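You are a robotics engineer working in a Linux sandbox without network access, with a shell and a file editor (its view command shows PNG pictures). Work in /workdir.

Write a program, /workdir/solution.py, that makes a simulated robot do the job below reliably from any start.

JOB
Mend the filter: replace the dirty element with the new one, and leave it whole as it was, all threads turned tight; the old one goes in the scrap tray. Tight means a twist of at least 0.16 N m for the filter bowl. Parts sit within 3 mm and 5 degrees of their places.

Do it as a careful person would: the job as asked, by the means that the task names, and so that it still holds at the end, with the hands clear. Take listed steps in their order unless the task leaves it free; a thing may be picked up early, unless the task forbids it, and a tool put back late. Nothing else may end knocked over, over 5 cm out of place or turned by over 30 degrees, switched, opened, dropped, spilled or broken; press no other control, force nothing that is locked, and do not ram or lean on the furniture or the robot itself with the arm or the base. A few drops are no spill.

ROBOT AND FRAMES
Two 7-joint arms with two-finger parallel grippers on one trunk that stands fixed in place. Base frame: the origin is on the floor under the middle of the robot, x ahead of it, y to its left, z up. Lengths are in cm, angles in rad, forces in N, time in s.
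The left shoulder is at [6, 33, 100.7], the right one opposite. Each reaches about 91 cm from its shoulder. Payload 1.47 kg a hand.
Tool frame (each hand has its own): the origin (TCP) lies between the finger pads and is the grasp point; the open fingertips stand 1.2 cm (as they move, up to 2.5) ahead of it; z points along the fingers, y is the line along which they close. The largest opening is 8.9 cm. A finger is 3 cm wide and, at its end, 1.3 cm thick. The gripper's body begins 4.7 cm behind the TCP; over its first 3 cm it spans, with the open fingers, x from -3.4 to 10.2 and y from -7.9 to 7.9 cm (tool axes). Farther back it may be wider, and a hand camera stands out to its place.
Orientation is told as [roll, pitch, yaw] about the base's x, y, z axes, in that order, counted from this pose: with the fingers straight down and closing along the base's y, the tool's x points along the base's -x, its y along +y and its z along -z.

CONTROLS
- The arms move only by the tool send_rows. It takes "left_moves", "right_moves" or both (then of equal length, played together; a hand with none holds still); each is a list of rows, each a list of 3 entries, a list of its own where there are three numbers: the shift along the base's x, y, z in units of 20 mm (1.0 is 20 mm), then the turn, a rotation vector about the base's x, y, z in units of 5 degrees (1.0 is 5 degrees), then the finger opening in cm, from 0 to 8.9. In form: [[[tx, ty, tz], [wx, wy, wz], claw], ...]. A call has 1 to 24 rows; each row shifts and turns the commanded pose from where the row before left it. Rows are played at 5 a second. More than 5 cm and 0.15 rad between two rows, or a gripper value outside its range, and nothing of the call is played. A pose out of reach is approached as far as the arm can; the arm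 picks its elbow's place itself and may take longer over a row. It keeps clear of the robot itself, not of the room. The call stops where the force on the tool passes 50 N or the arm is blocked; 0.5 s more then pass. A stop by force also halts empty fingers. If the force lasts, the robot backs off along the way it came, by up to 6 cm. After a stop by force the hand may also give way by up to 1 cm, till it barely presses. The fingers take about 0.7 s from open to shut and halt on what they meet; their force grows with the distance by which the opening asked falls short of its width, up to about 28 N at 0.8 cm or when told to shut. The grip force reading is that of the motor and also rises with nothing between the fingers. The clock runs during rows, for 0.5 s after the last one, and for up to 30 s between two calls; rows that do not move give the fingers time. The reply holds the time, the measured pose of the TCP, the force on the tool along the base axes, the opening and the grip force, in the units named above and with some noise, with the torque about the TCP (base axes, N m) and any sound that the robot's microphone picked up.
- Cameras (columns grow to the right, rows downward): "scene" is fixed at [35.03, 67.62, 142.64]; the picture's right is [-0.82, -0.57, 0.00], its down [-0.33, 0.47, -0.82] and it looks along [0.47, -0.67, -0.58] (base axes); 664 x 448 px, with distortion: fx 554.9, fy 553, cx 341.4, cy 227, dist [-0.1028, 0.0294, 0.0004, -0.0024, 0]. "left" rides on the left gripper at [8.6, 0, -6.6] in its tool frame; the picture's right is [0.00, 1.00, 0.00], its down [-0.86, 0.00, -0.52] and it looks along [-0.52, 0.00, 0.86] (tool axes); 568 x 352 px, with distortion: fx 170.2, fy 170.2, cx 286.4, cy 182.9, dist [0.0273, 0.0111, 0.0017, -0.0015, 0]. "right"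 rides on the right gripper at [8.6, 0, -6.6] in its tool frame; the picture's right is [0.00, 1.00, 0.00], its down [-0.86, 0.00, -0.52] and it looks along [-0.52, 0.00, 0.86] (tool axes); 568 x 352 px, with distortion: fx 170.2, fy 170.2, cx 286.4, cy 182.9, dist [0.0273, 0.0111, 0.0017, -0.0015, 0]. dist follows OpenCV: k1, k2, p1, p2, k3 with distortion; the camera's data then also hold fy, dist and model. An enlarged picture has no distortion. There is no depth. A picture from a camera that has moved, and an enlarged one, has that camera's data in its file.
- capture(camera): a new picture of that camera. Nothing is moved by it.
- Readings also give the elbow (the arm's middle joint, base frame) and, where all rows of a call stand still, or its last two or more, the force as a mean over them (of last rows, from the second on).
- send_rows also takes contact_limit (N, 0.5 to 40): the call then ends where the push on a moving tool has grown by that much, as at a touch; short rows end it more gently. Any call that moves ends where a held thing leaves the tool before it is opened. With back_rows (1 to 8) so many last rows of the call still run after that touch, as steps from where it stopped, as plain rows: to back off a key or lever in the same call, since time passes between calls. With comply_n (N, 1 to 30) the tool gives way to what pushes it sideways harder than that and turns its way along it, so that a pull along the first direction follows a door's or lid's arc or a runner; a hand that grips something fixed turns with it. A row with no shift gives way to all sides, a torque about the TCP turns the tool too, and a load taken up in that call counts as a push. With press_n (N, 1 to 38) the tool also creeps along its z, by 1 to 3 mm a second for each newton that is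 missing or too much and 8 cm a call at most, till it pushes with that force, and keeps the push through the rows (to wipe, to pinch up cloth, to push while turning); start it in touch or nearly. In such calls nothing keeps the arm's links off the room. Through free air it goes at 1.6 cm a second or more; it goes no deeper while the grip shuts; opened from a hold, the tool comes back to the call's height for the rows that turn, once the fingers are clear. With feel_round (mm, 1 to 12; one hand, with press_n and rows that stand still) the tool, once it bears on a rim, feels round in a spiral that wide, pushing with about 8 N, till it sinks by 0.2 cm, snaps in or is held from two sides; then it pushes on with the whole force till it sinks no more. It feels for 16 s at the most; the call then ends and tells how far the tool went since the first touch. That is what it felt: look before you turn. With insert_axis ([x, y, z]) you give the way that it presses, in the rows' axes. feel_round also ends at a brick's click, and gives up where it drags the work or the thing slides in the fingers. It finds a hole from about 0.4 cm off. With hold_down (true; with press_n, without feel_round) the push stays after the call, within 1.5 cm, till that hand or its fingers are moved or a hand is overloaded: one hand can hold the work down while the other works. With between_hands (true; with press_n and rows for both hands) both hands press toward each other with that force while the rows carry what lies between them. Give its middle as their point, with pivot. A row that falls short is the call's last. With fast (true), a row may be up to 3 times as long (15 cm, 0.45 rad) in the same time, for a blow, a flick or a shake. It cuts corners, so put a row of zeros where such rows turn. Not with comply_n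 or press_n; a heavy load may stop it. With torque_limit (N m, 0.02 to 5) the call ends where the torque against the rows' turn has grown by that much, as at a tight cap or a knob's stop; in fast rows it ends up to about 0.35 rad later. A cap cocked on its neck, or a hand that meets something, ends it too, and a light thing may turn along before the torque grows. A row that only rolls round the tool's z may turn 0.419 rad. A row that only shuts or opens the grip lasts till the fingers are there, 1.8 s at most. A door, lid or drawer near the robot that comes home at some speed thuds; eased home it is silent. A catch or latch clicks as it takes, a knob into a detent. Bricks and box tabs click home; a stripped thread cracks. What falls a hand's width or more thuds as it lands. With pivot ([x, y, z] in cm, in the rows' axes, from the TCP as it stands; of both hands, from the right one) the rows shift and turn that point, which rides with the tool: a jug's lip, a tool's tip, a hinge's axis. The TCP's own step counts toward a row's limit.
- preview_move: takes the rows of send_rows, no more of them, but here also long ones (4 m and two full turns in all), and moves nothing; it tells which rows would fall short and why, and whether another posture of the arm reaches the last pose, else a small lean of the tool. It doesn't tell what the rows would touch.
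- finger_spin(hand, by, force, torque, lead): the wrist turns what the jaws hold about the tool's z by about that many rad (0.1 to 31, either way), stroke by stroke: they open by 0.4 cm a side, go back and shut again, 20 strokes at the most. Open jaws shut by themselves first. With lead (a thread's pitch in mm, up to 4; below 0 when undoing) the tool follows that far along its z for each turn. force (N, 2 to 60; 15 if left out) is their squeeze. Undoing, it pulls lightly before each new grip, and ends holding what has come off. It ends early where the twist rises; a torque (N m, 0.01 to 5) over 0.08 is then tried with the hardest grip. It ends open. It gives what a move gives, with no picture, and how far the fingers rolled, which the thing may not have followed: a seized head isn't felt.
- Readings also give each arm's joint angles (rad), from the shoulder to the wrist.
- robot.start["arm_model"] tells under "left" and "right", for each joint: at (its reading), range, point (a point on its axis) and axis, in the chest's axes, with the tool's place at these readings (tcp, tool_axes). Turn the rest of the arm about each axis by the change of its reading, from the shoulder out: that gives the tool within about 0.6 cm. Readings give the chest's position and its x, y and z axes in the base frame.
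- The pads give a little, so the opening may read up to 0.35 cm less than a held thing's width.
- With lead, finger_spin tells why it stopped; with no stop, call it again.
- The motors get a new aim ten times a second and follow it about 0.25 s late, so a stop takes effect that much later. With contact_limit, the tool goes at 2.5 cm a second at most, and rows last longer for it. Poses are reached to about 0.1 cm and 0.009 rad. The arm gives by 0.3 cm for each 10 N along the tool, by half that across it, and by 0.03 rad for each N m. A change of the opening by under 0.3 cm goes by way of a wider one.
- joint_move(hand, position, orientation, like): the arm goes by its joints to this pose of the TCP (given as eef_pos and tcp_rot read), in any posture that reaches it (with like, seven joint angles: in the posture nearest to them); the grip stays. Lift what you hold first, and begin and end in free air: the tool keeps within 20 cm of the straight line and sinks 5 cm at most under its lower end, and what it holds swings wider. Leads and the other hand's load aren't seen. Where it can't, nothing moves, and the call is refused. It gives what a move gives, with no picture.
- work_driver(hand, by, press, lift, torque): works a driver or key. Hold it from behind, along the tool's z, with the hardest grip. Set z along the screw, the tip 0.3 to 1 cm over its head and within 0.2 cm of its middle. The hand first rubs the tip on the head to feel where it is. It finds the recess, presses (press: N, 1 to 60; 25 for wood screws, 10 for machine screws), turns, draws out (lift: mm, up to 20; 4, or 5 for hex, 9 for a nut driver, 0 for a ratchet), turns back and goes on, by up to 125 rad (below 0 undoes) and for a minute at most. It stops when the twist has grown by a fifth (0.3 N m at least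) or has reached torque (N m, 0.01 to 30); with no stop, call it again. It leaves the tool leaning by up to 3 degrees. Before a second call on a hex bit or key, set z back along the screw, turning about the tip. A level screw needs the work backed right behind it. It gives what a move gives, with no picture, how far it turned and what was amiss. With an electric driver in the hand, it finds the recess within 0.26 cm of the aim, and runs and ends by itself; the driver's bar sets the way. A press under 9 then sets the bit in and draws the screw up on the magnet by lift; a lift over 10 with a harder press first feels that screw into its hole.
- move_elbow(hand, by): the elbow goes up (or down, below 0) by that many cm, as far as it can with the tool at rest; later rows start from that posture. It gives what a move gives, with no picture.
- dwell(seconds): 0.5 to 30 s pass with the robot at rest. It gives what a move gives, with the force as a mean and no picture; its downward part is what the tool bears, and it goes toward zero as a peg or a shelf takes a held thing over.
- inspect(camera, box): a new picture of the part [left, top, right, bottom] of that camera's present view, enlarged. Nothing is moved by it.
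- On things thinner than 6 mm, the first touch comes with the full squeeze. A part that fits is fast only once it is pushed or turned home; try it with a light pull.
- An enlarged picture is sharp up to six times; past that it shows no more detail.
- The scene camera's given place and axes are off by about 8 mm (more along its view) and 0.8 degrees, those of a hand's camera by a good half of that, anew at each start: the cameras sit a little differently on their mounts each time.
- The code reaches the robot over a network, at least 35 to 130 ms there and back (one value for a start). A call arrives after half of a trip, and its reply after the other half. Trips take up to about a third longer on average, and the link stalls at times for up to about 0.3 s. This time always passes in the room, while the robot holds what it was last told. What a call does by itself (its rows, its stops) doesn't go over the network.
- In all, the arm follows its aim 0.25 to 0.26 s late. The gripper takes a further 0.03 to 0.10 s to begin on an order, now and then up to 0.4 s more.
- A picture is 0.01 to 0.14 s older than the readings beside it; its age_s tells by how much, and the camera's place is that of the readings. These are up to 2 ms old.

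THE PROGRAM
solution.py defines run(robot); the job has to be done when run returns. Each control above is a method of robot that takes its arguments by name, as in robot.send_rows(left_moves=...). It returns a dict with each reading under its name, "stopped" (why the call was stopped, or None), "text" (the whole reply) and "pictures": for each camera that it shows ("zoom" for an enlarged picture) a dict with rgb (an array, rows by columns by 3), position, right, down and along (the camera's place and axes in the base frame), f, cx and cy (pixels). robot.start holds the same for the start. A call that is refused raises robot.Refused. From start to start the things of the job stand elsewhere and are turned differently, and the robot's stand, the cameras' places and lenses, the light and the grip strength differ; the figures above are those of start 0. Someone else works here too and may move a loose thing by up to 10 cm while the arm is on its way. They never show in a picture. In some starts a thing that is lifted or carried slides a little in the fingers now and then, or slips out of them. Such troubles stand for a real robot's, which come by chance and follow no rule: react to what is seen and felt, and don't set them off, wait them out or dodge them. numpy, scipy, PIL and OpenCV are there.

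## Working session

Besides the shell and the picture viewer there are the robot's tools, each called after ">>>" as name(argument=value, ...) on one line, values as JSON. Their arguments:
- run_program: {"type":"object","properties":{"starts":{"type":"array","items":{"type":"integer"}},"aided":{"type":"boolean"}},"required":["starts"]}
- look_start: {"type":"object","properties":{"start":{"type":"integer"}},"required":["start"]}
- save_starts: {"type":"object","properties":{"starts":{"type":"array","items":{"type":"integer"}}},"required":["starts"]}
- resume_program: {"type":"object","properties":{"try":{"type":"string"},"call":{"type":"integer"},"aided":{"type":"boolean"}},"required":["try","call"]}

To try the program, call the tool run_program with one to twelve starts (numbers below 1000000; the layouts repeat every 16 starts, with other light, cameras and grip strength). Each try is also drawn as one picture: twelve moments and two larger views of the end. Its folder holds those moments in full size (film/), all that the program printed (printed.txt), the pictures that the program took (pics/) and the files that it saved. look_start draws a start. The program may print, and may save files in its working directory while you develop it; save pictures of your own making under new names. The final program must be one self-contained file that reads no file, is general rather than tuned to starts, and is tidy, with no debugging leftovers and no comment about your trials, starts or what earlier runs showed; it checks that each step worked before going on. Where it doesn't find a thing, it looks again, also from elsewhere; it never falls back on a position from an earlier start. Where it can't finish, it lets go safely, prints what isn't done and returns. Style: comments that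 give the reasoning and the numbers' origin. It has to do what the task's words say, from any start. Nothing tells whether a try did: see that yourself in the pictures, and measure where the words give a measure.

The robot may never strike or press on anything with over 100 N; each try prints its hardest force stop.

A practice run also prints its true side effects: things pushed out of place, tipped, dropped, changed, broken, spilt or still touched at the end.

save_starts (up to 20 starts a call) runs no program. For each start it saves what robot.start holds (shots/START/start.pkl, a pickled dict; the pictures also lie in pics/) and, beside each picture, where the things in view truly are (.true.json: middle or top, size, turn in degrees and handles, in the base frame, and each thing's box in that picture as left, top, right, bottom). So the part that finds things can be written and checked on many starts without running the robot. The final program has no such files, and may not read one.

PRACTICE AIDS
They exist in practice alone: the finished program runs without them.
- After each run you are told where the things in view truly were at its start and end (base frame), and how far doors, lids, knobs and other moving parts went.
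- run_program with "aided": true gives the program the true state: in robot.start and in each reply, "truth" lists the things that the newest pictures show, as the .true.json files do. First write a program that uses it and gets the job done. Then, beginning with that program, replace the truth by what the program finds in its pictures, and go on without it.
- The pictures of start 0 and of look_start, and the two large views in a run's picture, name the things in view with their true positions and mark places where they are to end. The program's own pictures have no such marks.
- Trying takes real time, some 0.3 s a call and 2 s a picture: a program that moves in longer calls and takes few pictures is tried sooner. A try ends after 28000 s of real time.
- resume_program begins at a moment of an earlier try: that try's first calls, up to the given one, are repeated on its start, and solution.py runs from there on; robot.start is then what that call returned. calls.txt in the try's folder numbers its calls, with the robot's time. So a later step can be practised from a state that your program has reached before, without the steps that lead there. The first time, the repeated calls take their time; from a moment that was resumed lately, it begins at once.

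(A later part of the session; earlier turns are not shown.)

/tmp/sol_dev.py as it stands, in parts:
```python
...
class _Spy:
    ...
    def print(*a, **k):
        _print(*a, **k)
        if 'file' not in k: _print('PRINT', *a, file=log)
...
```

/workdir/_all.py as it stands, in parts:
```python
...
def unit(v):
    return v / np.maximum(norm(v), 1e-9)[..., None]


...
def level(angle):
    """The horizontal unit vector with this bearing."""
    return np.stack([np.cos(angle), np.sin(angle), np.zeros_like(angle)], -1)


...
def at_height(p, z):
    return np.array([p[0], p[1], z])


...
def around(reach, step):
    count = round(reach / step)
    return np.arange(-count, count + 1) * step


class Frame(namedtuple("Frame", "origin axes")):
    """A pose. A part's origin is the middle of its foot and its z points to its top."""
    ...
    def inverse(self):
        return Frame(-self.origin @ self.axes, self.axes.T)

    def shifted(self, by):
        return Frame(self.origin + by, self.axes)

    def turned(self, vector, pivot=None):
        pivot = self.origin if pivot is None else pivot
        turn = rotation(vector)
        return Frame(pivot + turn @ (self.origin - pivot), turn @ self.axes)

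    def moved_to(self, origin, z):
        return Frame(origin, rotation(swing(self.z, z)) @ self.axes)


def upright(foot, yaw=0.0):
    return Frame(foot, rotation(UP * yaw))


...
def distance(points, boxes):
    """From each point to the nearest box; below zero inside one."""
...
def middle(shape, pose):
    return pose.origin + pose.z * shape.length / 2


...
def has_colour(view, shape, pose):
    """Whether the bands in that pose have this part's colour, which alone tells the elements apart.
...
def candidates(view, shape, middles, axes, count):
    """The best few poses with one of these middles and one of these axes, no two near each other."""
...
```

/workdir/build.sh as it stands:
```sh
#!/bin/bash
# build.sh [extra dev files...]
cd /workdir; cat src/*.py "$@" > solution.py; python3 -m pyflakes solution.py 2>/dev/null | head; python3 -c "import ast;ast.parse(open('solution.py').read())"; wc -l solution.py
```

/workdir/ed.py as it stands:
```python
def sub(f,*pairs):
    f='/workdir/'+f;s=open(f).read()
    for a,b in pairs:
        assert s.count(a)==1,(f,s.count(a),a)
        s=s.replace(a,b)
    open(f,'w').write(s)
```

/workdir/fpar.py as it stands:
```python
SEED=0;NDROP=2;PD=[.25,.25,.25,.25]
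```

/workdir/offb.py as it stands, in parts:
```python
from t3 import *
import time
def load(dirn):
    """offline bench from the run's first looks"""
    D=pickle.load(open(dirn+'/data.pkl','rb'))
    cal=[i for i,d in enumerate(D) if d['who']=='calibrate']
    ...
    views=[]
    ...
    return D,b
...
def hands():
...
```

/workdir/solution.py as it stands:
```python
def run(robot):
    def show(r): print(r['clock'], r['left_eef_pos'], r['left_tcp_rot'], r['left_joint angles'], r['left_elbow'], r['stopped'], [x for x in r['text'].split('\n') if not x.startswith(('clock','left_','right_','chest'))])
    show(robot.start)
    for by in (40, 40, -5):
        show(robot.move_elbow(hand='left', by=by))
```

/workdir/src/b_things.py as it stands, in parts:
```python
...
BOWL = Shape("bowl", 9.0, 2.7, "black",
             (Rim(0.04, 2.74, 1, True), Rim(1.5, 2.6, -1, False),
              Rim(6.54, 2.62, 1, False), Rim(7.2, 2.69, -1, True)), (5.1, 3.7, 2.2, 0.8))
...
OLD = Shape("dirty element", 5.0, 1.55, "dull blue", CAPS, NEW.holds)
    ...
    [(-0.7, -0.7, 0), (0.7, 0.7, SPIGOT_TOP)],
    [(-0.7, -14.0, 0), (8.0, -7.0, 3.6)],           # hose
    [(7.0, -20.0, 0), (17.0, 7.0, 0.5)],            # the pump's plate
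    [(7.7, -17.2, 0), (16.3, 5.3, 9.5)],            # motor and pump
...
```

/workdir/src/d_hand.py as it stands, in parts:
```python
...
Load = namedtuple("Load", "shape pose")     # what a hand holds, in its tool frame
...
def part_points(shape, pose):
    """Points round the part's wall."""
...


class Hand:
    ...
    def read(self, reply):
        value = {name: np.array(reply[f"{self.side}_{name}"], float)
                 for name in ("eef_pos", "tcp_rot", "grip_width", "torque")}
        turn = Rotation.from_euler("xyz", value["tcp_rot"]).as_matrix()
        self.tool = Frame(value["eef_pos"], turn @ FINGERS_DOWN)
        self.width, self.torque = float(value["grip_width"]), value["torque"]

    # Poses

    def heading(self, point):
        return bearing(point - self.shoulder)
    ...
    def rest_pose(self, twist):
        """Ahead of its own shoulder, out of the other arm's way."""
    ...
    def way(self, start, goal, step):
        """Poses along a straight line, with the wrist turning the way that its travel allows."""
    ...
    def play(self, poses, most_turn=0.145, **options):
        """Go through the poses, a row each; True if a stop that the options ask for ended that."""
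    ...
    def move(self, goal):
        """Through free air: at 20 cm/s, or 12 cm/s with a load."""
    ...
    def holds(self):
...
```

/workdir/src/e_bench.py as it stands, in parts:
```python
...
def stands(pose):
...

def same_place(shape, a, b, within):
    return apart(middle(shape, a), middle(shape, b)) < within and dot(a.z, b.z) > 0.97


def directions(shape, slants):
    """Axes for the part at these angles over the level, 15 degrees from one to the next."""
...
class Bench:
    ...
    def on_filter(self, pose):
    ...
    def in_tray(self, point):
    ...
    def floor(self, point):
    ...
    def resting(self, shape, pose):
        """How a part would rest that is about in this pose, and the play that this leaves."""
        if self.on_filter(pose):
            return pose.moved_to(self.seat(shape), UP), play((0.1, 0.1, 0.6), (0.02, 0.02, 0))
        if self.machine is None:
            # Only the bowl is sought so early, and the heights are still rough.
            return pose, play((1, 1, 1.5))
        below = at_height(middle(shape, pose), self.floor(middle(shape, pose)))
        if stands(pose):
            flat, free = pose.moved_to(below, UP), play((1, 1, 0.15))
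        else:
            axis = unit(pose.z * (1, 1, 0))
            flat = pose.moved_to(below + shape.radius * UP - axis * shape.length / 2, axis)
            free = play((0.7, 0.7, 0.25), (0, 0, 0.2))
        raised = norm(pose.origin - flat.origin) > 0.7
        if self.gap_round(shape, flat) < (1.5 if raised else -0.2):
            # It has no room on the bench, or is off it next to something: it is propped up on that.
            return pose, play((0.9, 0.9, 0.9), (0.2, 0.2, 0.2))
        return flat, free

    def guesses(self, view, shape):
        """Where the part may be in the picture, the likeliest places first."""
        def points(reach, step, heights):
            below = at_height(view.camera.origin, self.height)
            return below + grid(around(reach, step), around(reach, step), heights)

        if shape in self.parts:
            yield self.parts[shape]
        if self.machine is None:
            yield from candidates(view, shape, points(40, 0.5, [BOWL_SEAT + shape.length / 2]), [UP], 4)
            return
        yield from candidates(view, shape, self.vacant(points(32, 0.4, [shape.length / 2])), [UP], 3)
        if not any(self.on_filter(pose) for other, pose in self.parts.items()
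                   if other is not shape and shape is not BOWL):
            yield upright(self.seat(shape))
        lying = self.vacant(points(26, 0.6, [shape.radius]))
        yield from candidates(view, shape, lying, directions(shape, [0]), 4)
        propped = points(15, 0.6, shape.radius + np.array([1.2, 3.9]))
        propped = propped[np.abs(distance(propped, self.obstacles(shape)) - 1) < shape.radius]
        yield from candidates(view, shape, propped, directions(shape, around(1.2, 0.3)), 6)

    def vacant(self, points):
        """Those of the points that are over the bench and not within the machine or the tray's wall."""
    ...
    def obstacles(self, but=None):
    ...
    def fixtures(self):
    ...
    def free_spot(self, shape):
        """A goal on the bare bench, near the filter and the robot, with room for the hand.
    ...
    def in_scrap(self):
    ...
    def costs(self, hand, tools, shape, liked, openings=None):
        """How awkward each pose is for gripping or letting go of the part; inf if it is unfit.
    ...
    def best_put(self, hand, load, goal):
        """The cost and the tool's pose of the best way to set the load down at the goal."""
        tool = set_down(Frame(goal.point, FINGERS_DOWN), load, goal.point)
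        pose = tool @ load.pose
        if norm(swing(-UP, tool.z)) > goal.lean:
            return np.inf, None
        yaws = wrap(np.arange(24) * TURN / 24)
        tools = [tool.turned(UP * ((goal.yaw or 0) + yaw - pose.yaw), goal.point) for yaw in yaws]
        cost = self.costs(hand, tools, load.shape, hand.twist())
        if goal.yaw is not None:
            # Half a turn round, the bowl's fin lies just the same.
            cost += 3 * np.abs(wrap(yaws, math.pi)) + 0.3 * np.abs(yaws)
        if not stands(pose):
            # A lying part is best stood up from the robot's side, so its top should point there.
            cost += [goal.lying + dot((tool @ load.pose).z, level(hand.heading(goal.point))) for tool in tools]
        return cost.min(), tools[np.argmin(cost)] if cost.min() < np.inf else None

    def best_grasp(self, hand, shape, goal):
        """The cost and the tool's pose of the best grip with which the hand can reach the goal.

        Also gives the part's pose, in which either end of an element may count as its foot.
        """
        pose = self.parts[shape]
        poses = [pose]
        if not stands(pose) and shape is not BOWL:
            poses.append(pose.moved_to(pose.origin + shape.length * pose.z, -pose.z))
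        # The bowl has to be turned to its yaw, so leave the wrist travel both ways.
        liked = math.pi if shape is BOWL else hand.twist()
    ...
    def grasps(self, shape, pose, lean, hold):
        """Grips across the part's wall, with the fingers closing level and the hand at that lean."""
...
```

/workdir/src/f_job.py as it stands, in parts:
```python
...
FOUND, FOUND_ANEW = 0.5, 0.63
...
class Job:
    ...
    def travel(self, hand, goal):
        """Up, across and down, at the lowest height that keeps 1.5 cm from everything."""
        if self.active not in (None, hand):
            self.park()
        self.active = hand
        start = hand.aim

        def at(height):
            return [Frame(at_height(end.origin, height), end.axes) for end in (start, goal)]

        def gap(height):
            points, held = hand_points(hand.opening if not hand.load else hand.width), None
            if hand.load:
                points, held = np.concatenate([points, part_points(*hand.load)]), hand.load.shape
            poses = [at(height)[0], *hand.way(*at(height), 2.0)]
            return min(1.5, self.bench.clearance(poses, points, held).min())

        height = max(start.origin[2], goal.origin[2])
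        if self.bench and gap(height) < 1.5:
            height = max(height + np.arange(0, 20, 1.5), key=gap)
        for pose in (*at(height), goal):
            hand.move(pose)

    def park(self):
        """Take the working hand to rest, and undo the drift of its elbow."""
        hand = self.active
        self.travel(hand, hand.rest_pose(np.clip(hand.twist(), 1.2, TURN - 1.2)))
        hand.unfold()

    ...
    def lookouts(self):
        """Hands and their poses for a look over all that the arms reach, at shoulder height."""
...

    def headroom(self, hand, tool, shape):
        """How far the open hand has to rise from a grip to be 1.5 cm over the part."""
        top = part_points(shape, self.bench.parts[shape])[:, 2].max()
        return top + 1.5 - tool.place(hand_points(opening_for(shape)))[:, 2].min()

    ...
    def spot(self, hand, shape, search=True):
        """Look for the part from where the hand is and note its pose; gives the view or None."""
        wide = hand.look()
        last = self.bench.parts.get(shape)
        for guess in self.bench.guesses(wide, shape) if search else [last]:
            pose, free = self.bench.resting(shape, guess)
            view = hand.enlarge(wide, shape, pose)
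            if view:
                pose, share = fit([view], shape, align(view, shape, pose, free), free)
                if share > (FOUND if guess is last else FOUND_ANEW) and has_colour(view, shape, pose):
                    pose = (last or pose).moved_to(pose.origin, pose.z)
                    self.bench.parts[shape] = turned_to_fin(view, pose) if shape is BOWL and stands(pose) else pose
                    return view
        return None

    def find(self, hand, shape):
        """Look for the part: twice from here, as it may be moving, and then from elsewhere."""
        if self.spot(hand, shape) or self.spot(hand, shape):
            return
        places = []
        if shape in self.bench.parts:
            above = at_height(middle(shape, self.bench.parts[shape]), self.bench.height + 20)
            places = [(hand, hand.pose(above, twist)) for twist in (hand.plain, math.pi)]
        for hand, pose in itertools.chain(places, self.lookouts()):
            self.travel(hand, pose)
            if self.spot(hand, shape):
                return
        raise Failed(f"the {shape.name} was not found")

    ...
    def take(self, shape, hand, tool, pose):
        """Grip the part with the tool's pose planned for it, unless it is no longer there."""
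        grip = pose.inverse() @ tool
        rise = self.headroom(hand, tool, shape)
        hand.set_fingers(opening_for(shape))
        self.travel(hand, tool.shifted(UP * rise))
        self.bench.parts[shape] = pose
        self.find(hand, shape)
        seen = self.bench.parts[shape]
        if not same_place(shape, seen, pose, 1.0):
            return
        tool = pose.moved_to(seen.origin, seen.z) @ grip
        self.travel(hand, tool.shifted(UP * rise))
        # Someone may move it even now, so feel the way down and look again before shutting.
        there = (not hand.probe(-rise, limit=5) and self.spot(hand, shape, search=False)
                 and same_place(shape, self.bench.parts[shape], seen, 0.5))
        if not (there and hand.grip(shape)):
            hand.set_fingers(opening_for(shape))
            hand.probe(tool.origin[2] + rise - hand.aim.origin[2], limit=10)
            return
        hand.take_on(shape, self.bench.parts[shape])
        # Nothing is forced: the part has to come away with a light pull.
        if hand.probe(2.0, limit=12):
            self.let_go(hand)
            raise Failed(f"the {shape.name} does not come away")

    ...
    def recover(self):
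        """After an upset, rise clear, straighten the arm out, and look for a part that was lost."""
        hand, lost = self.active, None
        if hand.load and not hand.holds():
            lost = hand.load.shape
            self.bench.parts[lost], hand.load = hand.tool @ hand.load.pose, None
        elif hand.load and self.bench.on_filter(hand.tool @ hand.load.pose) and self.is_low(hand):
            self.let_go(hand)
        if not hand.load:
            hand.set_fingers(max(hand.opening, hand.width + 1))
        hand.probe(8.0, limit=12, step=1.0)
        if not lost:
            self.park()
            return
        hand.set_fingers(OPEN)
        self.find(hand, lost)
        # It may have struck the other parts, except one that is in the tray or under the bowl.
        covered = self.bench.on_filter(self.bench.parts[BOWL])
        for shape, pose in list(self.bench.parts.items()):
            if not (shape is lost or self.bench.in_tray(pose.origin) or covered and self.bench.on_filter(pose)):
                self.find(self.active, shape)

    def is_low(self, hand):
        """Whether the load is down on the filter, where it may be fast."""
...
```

View /workdir/v/a.png

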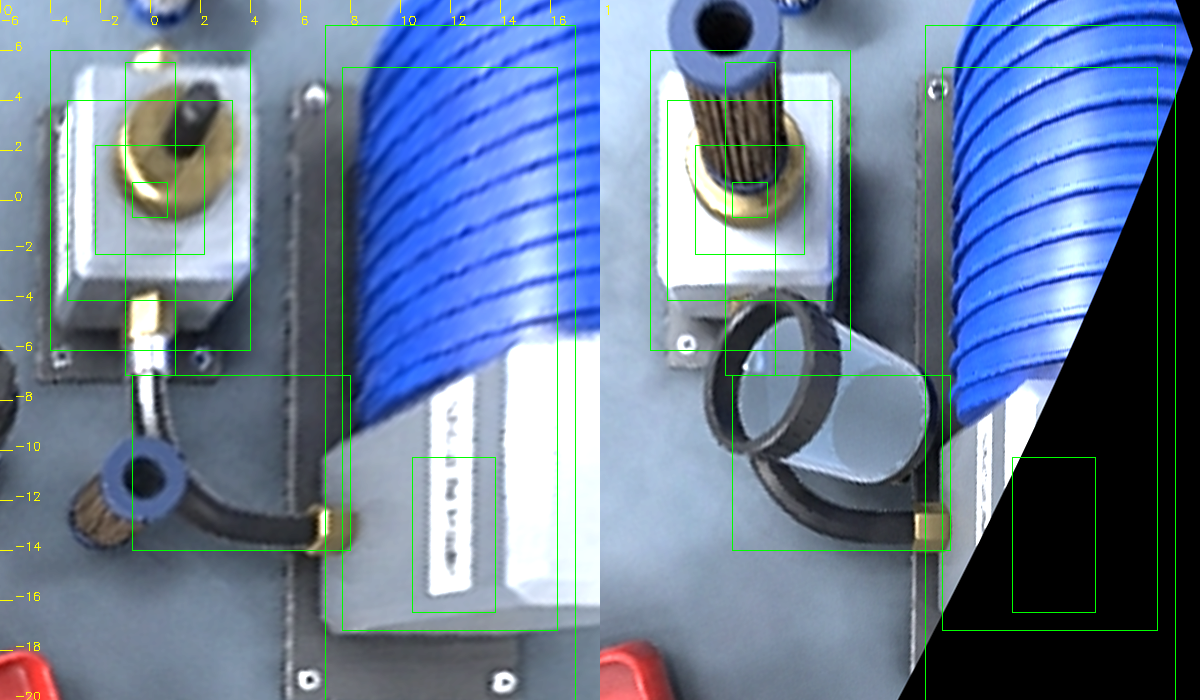

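```bash
cd /workdir && for s in 34 36 37 43; do echo == $s; grep "FIT.*spot\|DROP\|PRINT\|drag" runs/021_start$s/log.txt | awk '/^DROP/{f=1} f' | grep -v "share 0\.[0-4]" | sed -e 's/ F \[.*\] Tz.* q / q /' | cut -c1-150 | grep -v "tilt 0\.. err.* (0, " | head -32; done
```

```text
== 34
DROP scrap_old_element row 9 of 17
PRINT the dirty element has left the fingers
PRINT done: put the dirty element in the scrap tray
DROP fit_new_element row 6 of 8
PRINT the new element has left the fingers
   FIT 105 spot new element left share 0.96 [66.01, 7.05, 80.86] tilt 178.5 err [0.01, 0.05, -0.14] (0, 76.0) 
PRINT done: fit the new element
PRINT the bowl was turned down with 0.28 N m
PRINT done: screw the bowl on tight
== 36
DROP scrap_old_element row 6 of 10
PRINT the dirty element has left the fingers
   FIT 38 spot dirty element left share 0.77 [64.19, 3.9, 75.25] tilt 90.0 err [-0.11, 0.2, -0.35] (90, -171.0) 
   FIT 44 spot new element left share 0.69 [64.15, 3.98, 75.15] tilt 86.4 err [-6.25, -25.22, -1.35] (0, -156.0) 
   FIT 46 spot new element left share 0.78 [64.17, 3.98, 75.19] tilt 86.5 err [-6.23, -25.22, -1.31] (0, -156.0) 
   FIT 55 spot new element left share 0.67 [64.15, 3.97, 75.14] tilt 86.6 err [-6.25, -25.23, -1.36] (0, -156.0) 
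   FIT 57 spot new element left share 0.76 [64.17, 3.98, 75.19] tilt 86.6 err [-6.23, -25.22, -1.31] (0, -156.0) 
164 251.7 l pick_up/drag/set_fingers 3 [70.46, 29.11, 94.45] [-0.002, -0.001, 0.34] q [0.14, 0.08, 1.297, -2.782]  
165 255.2 l drag/travel/move 14 [64.98, 4.38, 94.16] [-0.004, -0.002, 1.907] q [0.642, 0.208, 1.332, -0.883]  
166 257.4 l drag/travel/move 4 [65.13, 4.26, 82.07] [-0.004, 0.0, 1.904] q [0.663, 0.258, 1.056, -0.92]  
167 259.5 l pick_up/drag/probe 8 [65.14, 4.52, 79.45] [-0.004, 0.0, 1.904] q [0.653, 0.264, 1.004, -0.927] STOP stopped in row 7 (left hand): the forc
168 262.6 l carry/pick_up/drag 12 [60.91, 2.1, 79.16] [-0.004, 0.0, 1.904] q [0.737, 0.25, 0.925, -0.867]  
169 267.9 l pick_up/drag/probe 10 [60.95, 2.23, 89.07] [-0.004, 0.0, 1.904] q [0.733, 0.194, 1.131, -0.836]  
170 269.6 l pick_up/drag/set_fingers 3 [60.95, 2.23, 89.06] [-0.004, 0.0, 1.904] q [0.733, 0.194, 1.131, -0.836]  
   FIT 66 spot dirty element left share 0.74 [63.32, 3.1, 75.29] tilt 90.0 err [0.12, 0.3, -0.31] (90, -170.0) 
   FIT 68 spot dirty element left share 0.77 [63.27, 2.68, 75.72] tilt 90.0 err [0.07, -0.12, 0.12] (90, -170.0) 
   FIT 70 spot dirty element left share 0.72 [63.26, 2.71, 75.68] tilt 90.0 err [0.06, -0.09, 0.08] (90, -170.0) 
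   FIT 75 spot dirty element left share 0.98 [63.21, -8.33, 75.93] tilt 90.0 err [0.01, 0.07, 0.03] (90, 90.0) 
PRINT done: put the dirty element in the scrap tray
DROP fit_new_element row 3 of 10
PRINT the new element has left the fingers
   FIT 94 spot bowl left share 0.51 [67.74, 13.21, 82.12] tilt 105.6 err [9.14, 4.51, 3.62] (0, -15.0) 
PRINT done: fit the new element
PRINT the bowl was turned down with 0.26 N m
PRINT done: screw the bowl on tight
== 37
DROP scrap_old_element row 3 of 24
PRINT the dirty element has left the fingers
   FIT 34 spot dirty element left share 0.95 [62.35, -4.8, 76.57] tilt 0.0 err [-0.15, -0.1, 0.07] (180, -36.0) 
   FIT 40 spot dirty element left share 0.96 [62.36, -4.87, 76.45] tilt 0.0 err [-0.14, -0.17, -0.05] (180, -36.0) 
   FIT 42 spot dirty element left share 0.95 [62.39, -4.79, 76.65] tilt 0.0 err [-0.11, -0.09, 0.15] (180, -36.0) 
   FIT 47 spot dirty element left share 0.99 [60.88, -13.69, 76.97] tilt 0.0 err [-0.12, -0.09, 0.07] (180, -119.0) 
PRINT done: put the dirty element in the scrap tray
DROP fit_new_element row 3 of 5
PRINT the new element has left the fingers
   FIT 55 spot new element left share 0.97 [60.86, -13.85, 76.93] tilt 0.5 err [-15.34, -29.45, 1.33] (90, -44.0) 
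   FIT 57 spot new element left share 0.98 [76.17, 15.64, 75.37] tilt 90.0 err [-0.03, 0.04, -0.23] (90, -44.0) 
   FIT 61 spot new element left share 0.97 [76.22, 15.6, 75.72] tilt 90.0 err [0.02, 0.0, 0.12] (90, -44.0) 
   FIT 63 spot new element left share 0.96 [76.24, 15.61, 75.71] tilt 90.0 err [0.04, 0.01, 0.11] (90, -44.0) 
   FIT 67 spot new element left share 0.97 [58.29, 3.83, 75.6] tilt 90.0 err [-0.21, -0.07, 0.1] (90, 105.0) 
   FIT 69 spot new element left share 1.00 [58.22, 3.82, 75.6] tilt 90.0 err [-0.28, -0.08, 0.1] (90, 105.0) 
   FIT 71 spot new element left share 1.00 [58.22, 3.79, 75.61] tilt 90.0 err [-0.28, -0.11, 0.11] (90, 105.0) 
   FIT 75 spot new element left share 0.99 [68.39, 3.97, 82.03] tilt 0.4 err [-0.11, -0.03, 0.03] (180, -150.0) 
PRINT done: fit the new element
   FIT 83 spot bowl left share 0.78 [68.43, 3.92, 83.54] tilt 1.1 err [-0.07, -0.08, -0.06] (0, -91.0) 
PRINT the bowl was turned down with 0.26 N m
PRINT done: screw the bowl on tight
== 43
DROP take_bowl_off row 2 of 5
PRINT the bowl has left the fingers
   FIT 30 spot bowl right share 0.70 [63.12, -9.96, 76.69] tilt 90.0 err [-0.08, -0.06, -0.01] (91, 50.0) 
115 182.8 r pick_up/drag/set_fingers 3 [60.57, -5.11, 99.57] [0.004, -0.007, -0.529] q [-0.01, -0.384, 1.396, -1.929]  
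116 183.8 r drag/travel/move 2 [64.44, -9.77, 99.53] [0.0, 0.002, -0.667] q [-0.03, -0.382, 1.445, -1.902]  
117 185.1 r drag/travel/move 4 [64.29, -10.13, 84.75] [-0.002, 0.0, -0.667] q [-0.066, -0.449, 1.082, -1.847]  
118 187.3 r pick_up/drag/probe 8 [64.5, -9.83, 81.65] [-0.002, 0.0, -0.667] q [-0.047, -0.473, 1.028, -1.831] STOP stopped in row 8 (right hand): the 
119 190.2 r carry/pick_up/drag 12 [59.9, -9.85, 81.61] [0.002, -0.003, -0.668] q [-0.103, -0.459, 0.922, -1.778]  
120 194.8 r pick_up/drag/probe 10 [59.76, -9.72, 91.36] [-0.007, 0.0, -0.668] q [-0.127, -0.358, 1.143, -1.84]  
121 196.5 r pick_up/drag/set_fingers 3 [59.78, -9.75, 91.34] [-0.005, 0.007, -0.67] q [-0.131, -0.353, 1.143, -1.845]  
   FIT 41 spot bowl right share 0.90 [60.48, -7.6, 76.85] tilt 90.0 err [-0.12, 0.0, 0.15] (90, 49.0) 
   FIT 43 spot bowl right share 0.77 [60.4, -7.56, 76.87] tilt 90.0 err [-0.2, 0.04, 0.17] (90, 49.0) 
   FIT 45 spot bowl right share 0.99 [60.43, -7.56, 76.85] tilt 90.0 err [-0.17, 0.04, 0.15] (90, 49.0) 
PRINT the bowl has left the fingers
   FIT 48 spot bowl right share 0.81 [57.48, -5.78, 76.99] tilt 90.0 err [-0.12, 0.02, 0.29] (90, 54.0) 
   FIT 82 spot bowl right share 0.79 [57.5, -5.82, 76.91] tilt 90.0 err [-0.1, -0.02, 0.21] (90, 54.0) 
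   FIT 84 spot bowl right share 0.94 [57.5, -5.84, 76.86] tilt 90.0 err [-0.1, -0.04, 0.16] (90, 54.0) 
PRINT done: take the bowl off
PRINT done: put the dirty element in the scrap tray
DROP fit_new_element row 2 of 6
PRINT the new element has left the fingers
   FIT 109 spot new element right share 0.98 [64.93, 10.51, 75.37] tilt 90.0 err [-0.07, 0.21, -0.23] (90, 180.0) 
   FIT 114 spot new element left share 1.00 [65.05, 10.43, 75.63] tilt 90.0 err [0.05, 0.13, 0.03] (90, 180.0) 
   FIT 116 spot new element left share 1.00 [65.02, 10.4, 75.62] tilt 90.0 err [0.02, 0.1, 0.02] (90, 180.0) 
PRINT done: fit the new element
PRINT the bowl was turned down with 0.26 N m
PRINT done: screw the bowl on tight
```

```bash
cd /workdir && cp -r src src_021 && cat > /tmp/e2.py <<'EOF'
import sys; sys.path.insert(0,'/workdir')
from ed import sub
sub('src/b_things.py',('''    [(-0.7, -14.0, 0), (8.0, -7.0, 3.6)],           # hose
''','''    [(-0.7, -10.0, 0), (1.1, -7.0, 3.4)],           # the hose, a quarter circle
    [(0.2, -12.0, 0), (2.7, -10.0, 3.4)],
    [(2.0, -13.8, 0), (8.0, -11.8, 3.4)],
'''))
sub('src/d_hand.py',
('''                 for name in ("eef_pos", "tcp_rot", "grip_width", "torque")}''','''                 for name in ("eef_pos", "tcp_rot", "grip_width", "torque", "joint angles")}'''),
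('''        self.width, self.torque = float(value["grip_width"]), value["torque"]
''','''        self.width, self.torque = float(value["grip_width"]), value["torque"]
        # Where a lean straightens the wrist, the arm swings its elbow round, and the first
        # joint runs toward its end at 3.05 rad.
        self.cramped = abs(value["joint angles"][0]) > 2.0
'''))
sub('src/e_bench.py',
('''def same_place(''','''def on_end(pose):
    return abs(pose.z[2]) > 0.9


def same_place('''),
('''        below = at_height(middle(shape, pose), self.floor(middle(shape, pose)))
        if stands(pose):
            flat, free = pose.moved_to(below, UP), play((1, 1, 0.15))
        else:
            axis = unit(pose.z * (1, 1, 0))
            flat = pose.moved_to(below + shape.radius * UP - axis * shape.length / 2, axis)
            free = play((0.7, 0.7, 0.25), (0, 0, 0.2))
''','''        if on_end(pose):
            axis, height, free = unit(pose.z * UP), shape.length / 2, play((1, 1, 0.15))
        else:
            axis, height, free = unit(pose.z * (1, 1, 0)), shape.radius, play((0.7, 0.7, 0.25), (0, 0, 0.2))
        centre = middle(shape, pose)
        flat = pose.moved_to(at_height(centre, self.floor(centre) + height) - axis * shape.length / 2, axis)
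'''),
('''    def guesses(self''','''    def has_room(self, shape, pose):
        """Whether the part could be there, with leeway for errors and for the boxes' corners."""
        if self.machine is None or self.on_filter(pose):
            return True
        points = part_points(shape, pose)
        return points[:, 2].min() > self.height - 0.8 and distance(points, self.fixtures()).min() > -1.3

    def guesses(self'''),
('''        yield from candidates(view, shape, self.vacant(points(32, 0.4, [shape.length / 2])), [UP], 3)
''','''        standing = self.vacant(points(32, 0.4, [shape.length / 2]))
        yield from candidates(view, shape, standing, [UP], 3)
'''),
('''        propped = points(15, 0.6, shape.radius + np.array([1.2, 3.9]))
        propped = propped[np.abs(distance(propped, self.obstacles(shape)) - 1) < shape.radius]
        yield from candidates(view, shape, propped, directions(shape, around(1.2, 0.3)), 6)
''','''        if shape is BOWL:
            yield from candidates(view, shape, standing, [-UP], 2)
        else:
            # An element may rest on the machine. The bowl's black bands would not show there.
            propped = points(15, 0.6, np.array([2.8, 5.0, 6.8]))
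            propped = propped[np.abs(distance(propped, self.obstacles(shape)) - 1.2) < 1.6]
            yield from candidates(view, shape, propped, directions(shape, around(1.2, 0.3)), 6)
'''),
('''        if not stands(pose):
            # A lying part is best stood up from the robot's side, so its top should point there.
            cost += [goal.lying + dot((tool @ load.pose).z, level(hand.heading(goal.point))) for tool in tools]
        return cost.min(), tools[np.argmin(cost)] if cost.min() < np.inf else None
''','''        if not stands(pose):
            cost += goal.lying
            if not self.in_tray(goal.point):
                for k in np.flatnonzero(cost < np.inf):
                    cost[k] += self.cost_to_stand(hand, load.shape, tools[k] @ load.pose)
        return cost.min(), tools[np.argmin(cost)] if cost.min() < np.inf else None

    def cost_to_stand(self, hand, shape, pose):
        """How awkward it is to grip a lying part from the side of its top, so as to stand it up.

        If that cannot be done, the part has to be turned first, which counts as 6.
        """
        tools = [tool for lean in (0.8, -0.8) for tool in self.grasps(shape, pose, lean, shape.holds[0])]
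        return self.costs(hand, [tool for tool in tools if dot(tool.z, pose.z) < 0], shape, math.pi).min(initial=6)
'''),
('''        if stands(pose):
            closing = level(''','''        if on_end(pose):
            closing = level('''),
)
sub('src/f_job.py',
('''        """Up, across and down, at the lowest height that keeps 1.5 cm from everything."""
        if self.active not in (None, hand):
            self.park()
        self.active = hand
        start = hand.aim
''','''        """Bring the hand to the pose, with the other one out of its way."""
        if self.active not in (None, hand) or hand.cramped:
            self.park()
        self.active = hand
        self.cross(hand, goal)

    def cross(self, hand, goal):
        """Up, across and down, at the lowest height that keeps 1.5 cm from everything."""
        start = hand.aim
'''),
('''        self.travel(hand, hand.rest_pose(np.clip''','''        self.cross(hand, hand.rest_pose(np.clip'''),
('''                if share > (FOUND if guess is last else FOUND_ANEW) and has_colour(view, shape, pose):
''','''                if (share > (FOUND if guess is last else FOUND_ANEW)
                        and has_colour(view, shape, pose) and self.bench.has_room(shape, pose)):
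'''),
('''        if self.spot(hand, shape) or self.spot(hand, shape):
            return
        places = []
        if shape in self.bench.parts:
            above = at_height(middle(shape, self.bench.parts[shape]), self.bench.height + 20)
            places = [(hand, hand.pose(above, twist)) for twist in (hand.plain, math.pi)]
        for hand, pose in itertools.chain(places, self.lookouts()):
''','''        if self.spot(hand, shape) or self.spot(hand, shape):
            return
        places = [(hand, self.over(hand, shape, twist))
                  for twist in (hand.plain, math.pi) if shape in self.bench.parts]
        for hand, pose in itertools.chain(places, self.lookouts()):
'''),
('''    def headroom(self''','''    def over(self, hand, shape, twist):
        """A pose for a look at where the part last was."""
        return hand.pose(at_height(middle(shape, self.bench.parts[shape]), self.bench.height + 20), twist)

    def headroom(self'''),
('''        self.travel(hand, tool.shifted(UP * rise))
        # Someone may''','''        hand.move(tool.shifted(UP * rise))
        # Someone may'''),
('''                self.find(self.active, shape)

    def is_low''','''                self.travel(self.active, self.over(self.active, shape, self.active.plain))
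                self.find(self.active, shape)

    def is_low'''),
)
EOF
python3 /tmp/e2.py && cat > t17.py <<'EOF'
from offb import *
def plan(dirn,sh,pose,goalf,steps=5):
    D,b=load(dirn);H=hands();b.parts[sh]=pose
    for k in range(steps):
        t=time.time()
        for g in (goalf(b),b.free_spot(sh)):
            R=[(h,*b.best_grasp(h,sh,g)) for h in H];h,c,tool,p=min(R,key=lambda r:r[1])
            if c<np.inf: break
        else: print('no grasp');return
        ld=Load(sh,tool.inverse()@p);h.aim=tool;c2,t2=b.best_put(h,ld,g);q=t2@ld.pose
        print(h.side,'cost %.1f'%c,'grasp',tool.origin,tool.z,'put',t2.origin,t2.z,'-> z',q.z,'%.1fs'%(time.time()-t))
        b.parts[sh]=q
        if stands(q) or b.in_tray(q.origin): return
D,b=load('runs/021_start46')
plan('runs/021_start46',BOWL,Frame(*D[70]['pose']),lambda b:b.free_spot(BOWL));print()
plan('runs/021_start47',BOWL,upright(np.array([53.3,16.6,83])).turned([math.pi,0,0]),lambda b:b.free_spot(BOWL));print()
plan('runs/021_start32',BOWL,upright(np.array([73.5,12.9,83])).turned([math.pi,0,0]),lambda b:b.free_spot(BOWL));print()
plan('runs/021_start33',OLD,upright(np.array([67.43,2.19,74.1])),lambda b:b.in_scrap())
EOF
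python3 t17.py
```

```text
left cost 10.5 grasp [ 60.76 -10.19  76.83] [ 0.  0. -1.] put [63.48 -6.81 76.78] [-0. -0. -1.] -> z [-0.87 -0.5  -0.  ] 16.1s
right cost 3.1 grasp [60.97 -8.26 77.3 ] [ 0.62  0.36 -0.7 ] put [61.03 -7.59 79.11] [ 0.55 -0.43 -0.72] -> z [ 0. -0.  1.] 9.5s

left cost 13.0 grasp [53.3 16.6 80.8] [-0.42  0.11 -0.9 ] put [58.86  8.39 76.72] [ 0.64  0.64 -0.43] -> z [ 0.71  0.71 -0.  ] 14.2s
left cost 3.3 grasp [60.91 10.44 77.3 ] [-0.51 -0.51 -0.7 ] put [59.98  9.73 79.12] [ 0.6   0.35 -0.72] -> z [0. 0. 1.] 17.7s

left cost 13.0 grasp [73.5 12.9 80.8] [ 0.11 -0.42 -0.9 ] put [58.82 13.35 76.75] [ 0.64  0.64 -0.43] -> z [ 0.71  0.71 -0.  ] 6.8s
left cost 3.2 grasp [60.87 15.4  77.34] [-0.51 -0.51 -0.7 ] put [60.03 14.56 79.15] [ 0.49  0.49 -0.72] -> z [0. 0. 1.] 10.8s

left cost 4.0 grasp [67.43  2.19 80.  ] [ 0.26  0.15 -0.96] put [ 60.64 -11.91  80.42] [ 0.29  0.08 -0.96] -> z [0. 0. 1.] 4.4s
```

```bash
cd /workdir && ./build.sh fpar.py fault.py tail.py
```

```text
1585 solution.py
```

>>> run_program(starts=[32,33,38,46,47,40,41,42,44,48,49,16], aided=true)

```text
start 32: the program ran to its end; ended at 588 s after 379 calls; force stops 0; side effects: none; picture: runs/023_start32/film.png
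truly, at the start (base frame, cm): element middle [72.9, 20.5, 76.5], turned 51.0 degrees; filter bowl middle [68.5, 4.0, 83.0], turned -90.0 degrees; dirty element middle [68.5, 4.0, 82.0], turned -90.0 degrees; filter scrap top [62.3, -18.3, 74.4], turned -122.0 degrees; scrap tray middle [62.3, -18.3, 75.7], turned -122.0 degrees
truly, at the end (base frame, cm): element middle [68.5, 3.9, 82.0], turned 4.0 degrees; filter bowl middle [68.5, 4.0, 83.0], turned -153.0 degrees; dirty element middle [62.0, -18.2, 76.9], turned -122.0 degrees; filter scrap top [62.3, -18.3, 74.4], turned -122.0 degrees; scrap tray middle [62.3, -18.3, 75.7], turned -122.0 degrees
done: find the parts
the bowl has left the fingers
done: take the bowl off
done: put the dirty element in the scrap tray
the new element has left the fingers
done: fit the new element
the bowl has left the fingers
the bowl was turned down with 0.25 N m
done: screw the bowl on tight

start 33: the program ran to its end; ended at 532 s after 341 calls; force stops 0; side effects: none; picture: runs/023_start33/film.png
truly, at the start (base frame, cm): element middle [69.8, 25.3, 76.5], turned -150.0 degrees; filter bowl middle [68.5, 14.0, 83.0], turned -90.0 degrees; dirty element middle [68.5, 14.0, 82.0], turned -90.0 degrees; filter scrap top [61.0, -12.1, 74.4], turned -73.0 degrees; scrap tray middle [61.0, -12.1, 75.7], turned -73.0 degrees
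truly, at the end (base frame, cm): element middle [68.5, 14.0, 82.0], turned -105.0 degrees; filter bowl middle [68.5, 14.0, 83.0], turned -87.0 degrees; dirty element middle [60.7, -10.9, 76.0], turned 105.0 degrees; filter scrap top [61.1, -12.1, 74.4], turned -73.0 degrees; scrap tray middle [61.1, -12.1, 75.7], turned -73.0 degrees
done: find the parts
the bowl has left the fingers
done: take the bowl off
the dirty element has left the fingers
done: put the dirty element in the scrap tray
done: fit the new element
the bowl was turned down with 0.26 N m
done: screw the bowl on tight

start 38: the program ran to its end; ended at 672 s after 466 calls; force stops 0; side effects: none; picture: runs/023_start38/film.png
truly, at the start (base frame, cm): element middle [70.6, 14.0, 76.5], turned 18.0 degrees; filter bowl middle [68.5, 4.0, 83.0], turned -90.0 degrees; dirty element middle [68.5, 4.0, 82.0], turned -90.0 degrees; filter scrap top [61.9, -14.6, 74.4], turned -113.0 degrees; scrap tray middle [61.9, -14.6, 75.7], turned -113.0 degrees
truly, at the end (base frame, cm): 
done: find the parts
the bowl has left the fingers
done: take the bowl off
the dirty element has left the fingers
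done: put the dirty element in the scrap tray
done: fit the new element
the bowl was turned down with 0.25 N m
done: screw the bowl on tight

start 46: the program ran to its end; ended at 312 s after 273 calls; force stops 0; side effects: filter bowl on the floor; picture: runs/023_start46/film.png
truly, at the start (base frame, cm): element middle [65.1, 22.5, 76.5], turned -65.0 degrees; filter bowl middle [68.5, 4.0, 83.0], turned -90.0 degrees; dirty element middle [68.5, 4.0, 82.0], turned -90.0 degrees; filter scrap top [63.1, -25.6, 74.4], turned -88.0 degrees
truly, at the end (base frame, cm): element middle [65.1, 22.5, 76.5], turned -65.0 degrees; filter bowl middle [78.1, -11.9, 2.7], turned -128.0 degrees; dirty element middle [68.5, 4.0, 82.0], turned -93.0 degrees; filter scrap top [63.1, -27.9, 74.4], turned -86.0 degrees; scrap tray middle [63.1, -27.9, 75.7], turned -86.0 degrees
done: find the parts
the bowl has left the fingers
stopped, as the bowl was not found. Not done: take the bowl off; put the dirty element in the scrap tray; fit the new element; screw the bowl on tight

start 47: the program ran to its end; ended at 360 s after 290 calls; force stops 0; side effects: filter bowl on the floor; picture: runs/023_start47/film.png
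truly, at the start (base frame, cm): element middle [69.7, 20.8, 76.5], turned -23.0 degrees; filter bowl middle [68.5, -1.0, 83.0], turned -90.0 degrees; dirty element middle [68.5, -1.0, 82.0], turned -90.0 degrees; filter scrap top [60.6, -24.3, 74.4], turned -120.0 degrees; plastic cup middle [35.0, 73.0, 90.8], turned -81.0 degrees; plastic cup middle [22.0, 73.0, 90.8], turned -90.0 degrees; cup stack middle [35.0, 73.0, 87.7], turned -81.0 degrees; cup stack middle [22.0, 73.0, 87.7], turned -90.0 degrees; plastic cup middle [35.0, 86.0, 90.8], turned -63.0 degrees; scrap tray middle [60.6, -24.3, 75.7], turned -120.0 degrees; plastic cup middle [22.0, 86.0, 90.8], turned -72.0 degrees; cup stack middle [35.0, 86.0, 87.7], turned -63.0 degrees; cup stack middle [22.0, 86.0, 87.7], turned -72.0 degrees; duct tape middle [55.0, 80.0, 82.4], turned 0.0 degrees
truly, at the end (base frame, cm): element middle [69.7, 20.8, 76.5], turned -23.0 degrees; filter bowl middle [56.6, 12.6, 2.7], turned -105.0 degrees; dirty element middle [68.5, -1.0, 82.0], turned -90.0 degrees; filter scrap top [60.6, -24.3, 74.4], turned -120.0 degrees; scrap tray middle [60.6, -24.3, 75.7], turned -120.0 degrees; plastic cup middle [35.0, 73.0, 90.8], turned -81.0 degrees
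done: find the parts
the bowl has left the fingers
stopped, as the bowl was not found. Not done: take the bowl off; put the dirty element in the scrap tray; fit the new element; screw the bowl on tight

start 40: the program ran to its end; ended at 687 s after 540 calls; force stops 0; side effects: none; picture: runs/023_start40/film.png
truly, at the start (base frame, cm): element middle [59.4, 19.7, 76.5], turned -43.0 degrees; filter bowl middle [68.5, 9.0, 83.0], turned -90.0 degrees; dirty element middle [68.5, 9.0, 82.0], turned -90.0 degrees; filter scrap top [67.2, -14.3, 74.4], turned -60.0 degrees; scrap tray middle [67.2, -14.3, 75.7], turned -60.0 degrees
truly, at the end (base frame, cm): element middle [68.8, 9.1, 82.2], turned -66.0 degrees; filter bowl middle [70.1, 9.9, 85.0], turned -64.0 degrees; dirty element middle [67.1, -14.0, 75.9], turned 120.0 degrees; filter scrap top [67.4, -14.4, 74.4], turned -61.0 degrees; scrap tray middle [67.4, -14.4, 75.7], turned -61.0 degrees
done: find the parts
the bowl has left the fingers
done: take the bowl off
the dirty element has left the fingers
the dirty element has left the fingers
done: put the dirty element in the scrap tray
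done: fit the new element
the bowl has left the fingers
stopped, as the bowl was not found. Not done: screw the bowl on tight

start 41: the program ran to its end; ended at 461 s after 300 calls; force stops 0; side effects: none; picture: runs/023_start41/film.png
truly, at the start (base frame, cm): element middle [77.0, 27.3, 76.5], turned -43.0 degrees; filter bowl middle [68.5, 4.0, 83.0], turned -90.0 degrees; dirty element middle [68.5, 4.0, 82.0], turned -90.0 degrees; filter scrap top [61.8, -16.1, 74.4], turned -93.0 degrees; plastic cup middle [35.0, 78.0, 90.8], turned -81.0 degrees; plastic cup middle [22.0, 78.0, 90.8], turned -90.0 degrees; cup stack middle [35.0, 78.0, 87.7], turned -81.0 degrees; cup stack middle [22.0, 78.0, 87.7], turned -90.0 degrees; plastic cup middle [35.0, 91.0, 90.8], turned -63.0 degrees; plastic cup middle [22.0, 91.0, 90.8], turned -72.0 degrees; cup stack middle [35.0, 91.0, 87.7], turned -63.0 degrees; cup stack middle [22.0, 91.0, 87.7], turned -72.0 degrees; duct tape middle [55.0, 85.0, 82.4], turned 0.0 degrees
truly, at the end (base frame, cm): element middle [68.6, 4.0, 82.0], turned -59.0 degrees; filter bowl middle [68.5, 4.0, 83.0], turned 75.0 degrees; dirty element middle [61.7, -16.0, 76.9], turned -150.0 degrees; filter scrap top [61.8, -16.1, 74.4], turned -93.0 degrees; scrap tray middle [61.8, -16.1, 75.7], turned -93.0 degrees
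done: find the parts
done: take the bowl off
done: put the dirty element in the scrap tray
the new element has left the fingers
done: fit the new element
the bowl has left the fingers
the bowl was turned down with 0.27 N m
done: screw the bowl on tight

start 42: the program ran to its end; ended at 721 s after 452 calls; force stops 0; side effects: none; picture: runs/023_start42/film.png
truly, at the start (base frame, cm): element middle [76.3, 25.6, 76.5], turned 71.0 degrees; filter bowl middle [68.5, 14.0, 83.0], turned -90.0 degrees; dirty element middle [68.5, 14.0, 82.0], turned -90.0 degrees; filter scrap top [67.9, -13.8, 74.4], turned -107.0 degrees; scrap tray middle [67.9, -13.8, 75.7], turned -107.0 degrees
truly, at the end (base frame, cm): element middle [68.6, 14.0, 82.0], turned 71.0 degrees; filter bowl middle [68.5, 14.0, 83.0], turned -95.0 degrees; dirty element middle [68.0, -13.0, 75.9], turned -15.0 degrees; filter scrap top [68.0, -13.8, 74.4], turned -107.0 degrees; scrap tray middle [68.0, -13.8, 75.7], turned -107.0 degrees
done: find the parts
the bowl has left the fingers
done: take the bowl off
the dirty element has left the fingers
done: put the dirty element in the scrap tray
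done: fit the new element
the bowl was turned down with 0.53 N m
done: screw the bowl on tight

start 44: the program ran to its end; ended at 473 s after 387 calls; force stops 0; side effects: none; picture: runs/023_start44/film.png
truly, at the start (base frame, cm): element middle [59.3, 27.4, 76.5], turned 110.0 degrees; filter bowl middle [68.5, 14.0, 83.0], turned -90.0 degrees; dirty element middle [68.5, 14.0, 82.0], turned -90.0 degrees; filter scrap top [70.4, -9.6, 74.4], turned -77.0 degrees
truly, at the end (base frame, cm): element middle [68.4, 14.0, 82.0], turned 169.0 degrees; filter bowl middle [72.5, -43.2, 76.7], turned 127.0 degrees; dirty element middle [70.3, -9.6, 76.9], turned -135.0 degrees; filter scrap top [70.4, -9.6, 74.4], turned -77.0 degrees
done: find the parts
done: take the bowl off
done: put the dirty element in the scrap tray
the new element has left the fingers
done: fit the new element
the bowl has left the fingers
stopped, as the bowl was not found. Not done: screw the bowl on tight

start 48: the program ran to its end; ended at 462 s after 291 calls; force stops 0; side effects: none; picture: runs/023_start48/film.png
truly, at the start (base frame, cm): element middle [72.9, 20.5, 76.5], turned 51.0 degrees; filter bowl middle [68.5, 4.0, 83.0], turned -90.0 degrees; dirty element middle [68.5, 4.0, 82.0], turned -90.0 degrees; filter scrap top [62.3, -18.3, 74.4], turned -122.0 degrees; scrap tray middle [62.3, -18.3, 75.7], turned -122.0 degrees
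truly, at the end (base frame, cm): element middle [68.4, 4.0, 82.0], turned 69.0 degrees; filter bowl middle [68.5, 4.0, 83.0], turned -90.0 degrees; dirty element middle [62.6, -17.1, 76.9], turned -151.0 degrees; filter scrap top [62.3, -18.3, 74.4], turned -122.0 degrees; scrap tray middle [62.3, -18.3, 75.7], turned -122.0 degrees
done: find the parts
the bowl has left the fingers
done: take the bowl off
the dirty element has left the fingers
done: put the dirty element in the scrap tray
done: fit the new element
the bowl was turned down with 0.27 N m
done: screw the bowl on tight

start 49: the program ran to its end; ended at 306 s after 260 calls; force stops 0; side effects: filter bowl on the floor; picture: runs/023_start49/film.png
truly, at the start (base frame, cm): element middle [69.8, 25.3, 76.5], turned -150.0 degrees; filter bowl middle [68.5, 14.0, 83.0], turned -90.0 degrees; dirty element middle [68.5, 14.0, 82.0], turned -90.0 degrees; filter scrap top [61.0, -12.1, 74.4], turned -73.0 degrees; scrap tray middle [61.0, -12.1, 75.7], turned -73.0 degrees
truly, at the end (base frame, cm): element middle [69.8, 25.3, 76.5], turned -150.0 degrees; filter bowl middle [53.0, 39.0, 2.7], turned 41.0 degrees; dirty element middle [68.5, 14.0, 82.0], turned -90.0 degrees; filter scrap top [61.1, -12.4, 74.4], turned -73.0 degrees; scrap tray middle [61.1, -12.4, 75.7], turned -73.0 degrees
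done: find the parts
the bowl has left the fingers
stopped, as the bowl was not found. Not done: take the bowl off; put the dirty element in the scrap tray; fit the new element; screw the bowl on tight

start 16: the program ran to its end; ended at 507 s after 319 calls; force stops 0; side effects: none; picture: runs/023_start16/film.png
truly, at the start (base frame, cm): element middle [72.9, 20.5, 76.5], turned 51.0 degrees; filter bowl middle [68.5, 4.0, 83.0], turned -90.0 degrees; dirty element middle [68.5, 4.0, 82.0], turned -90.0 degrees; filter scrap top [62.3, -18.3, 74.4], turned -122.0 degrees; scrap tray middle [62.3, -18.3, 75.7], turned -122.0 degrees
truly, at the end (base frame, cm): element middle [68.6, 4.0, 82.0], turned -84.0 degrees; filter bowl middle [68.5, 4.0, 83.0], turned 92.0 degrees; dirty element middle [62.0, -18.2, 76.9], turned -106.0 degrees; filter scrap top [62.3, -18.3, 74.4], turned -122.0 degrees; scrap tray middle [62.3, -18.3, 75.7], turned -122.0 degrees
done: find the parts
the bowl has left the fingers
done: take the bowl off
done: put the dirty element in the scrap tray
the new element has left the fingers
done: fit the new element
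the bowl was turned down with 0.26 N m
done: screw the bowl on tight
```

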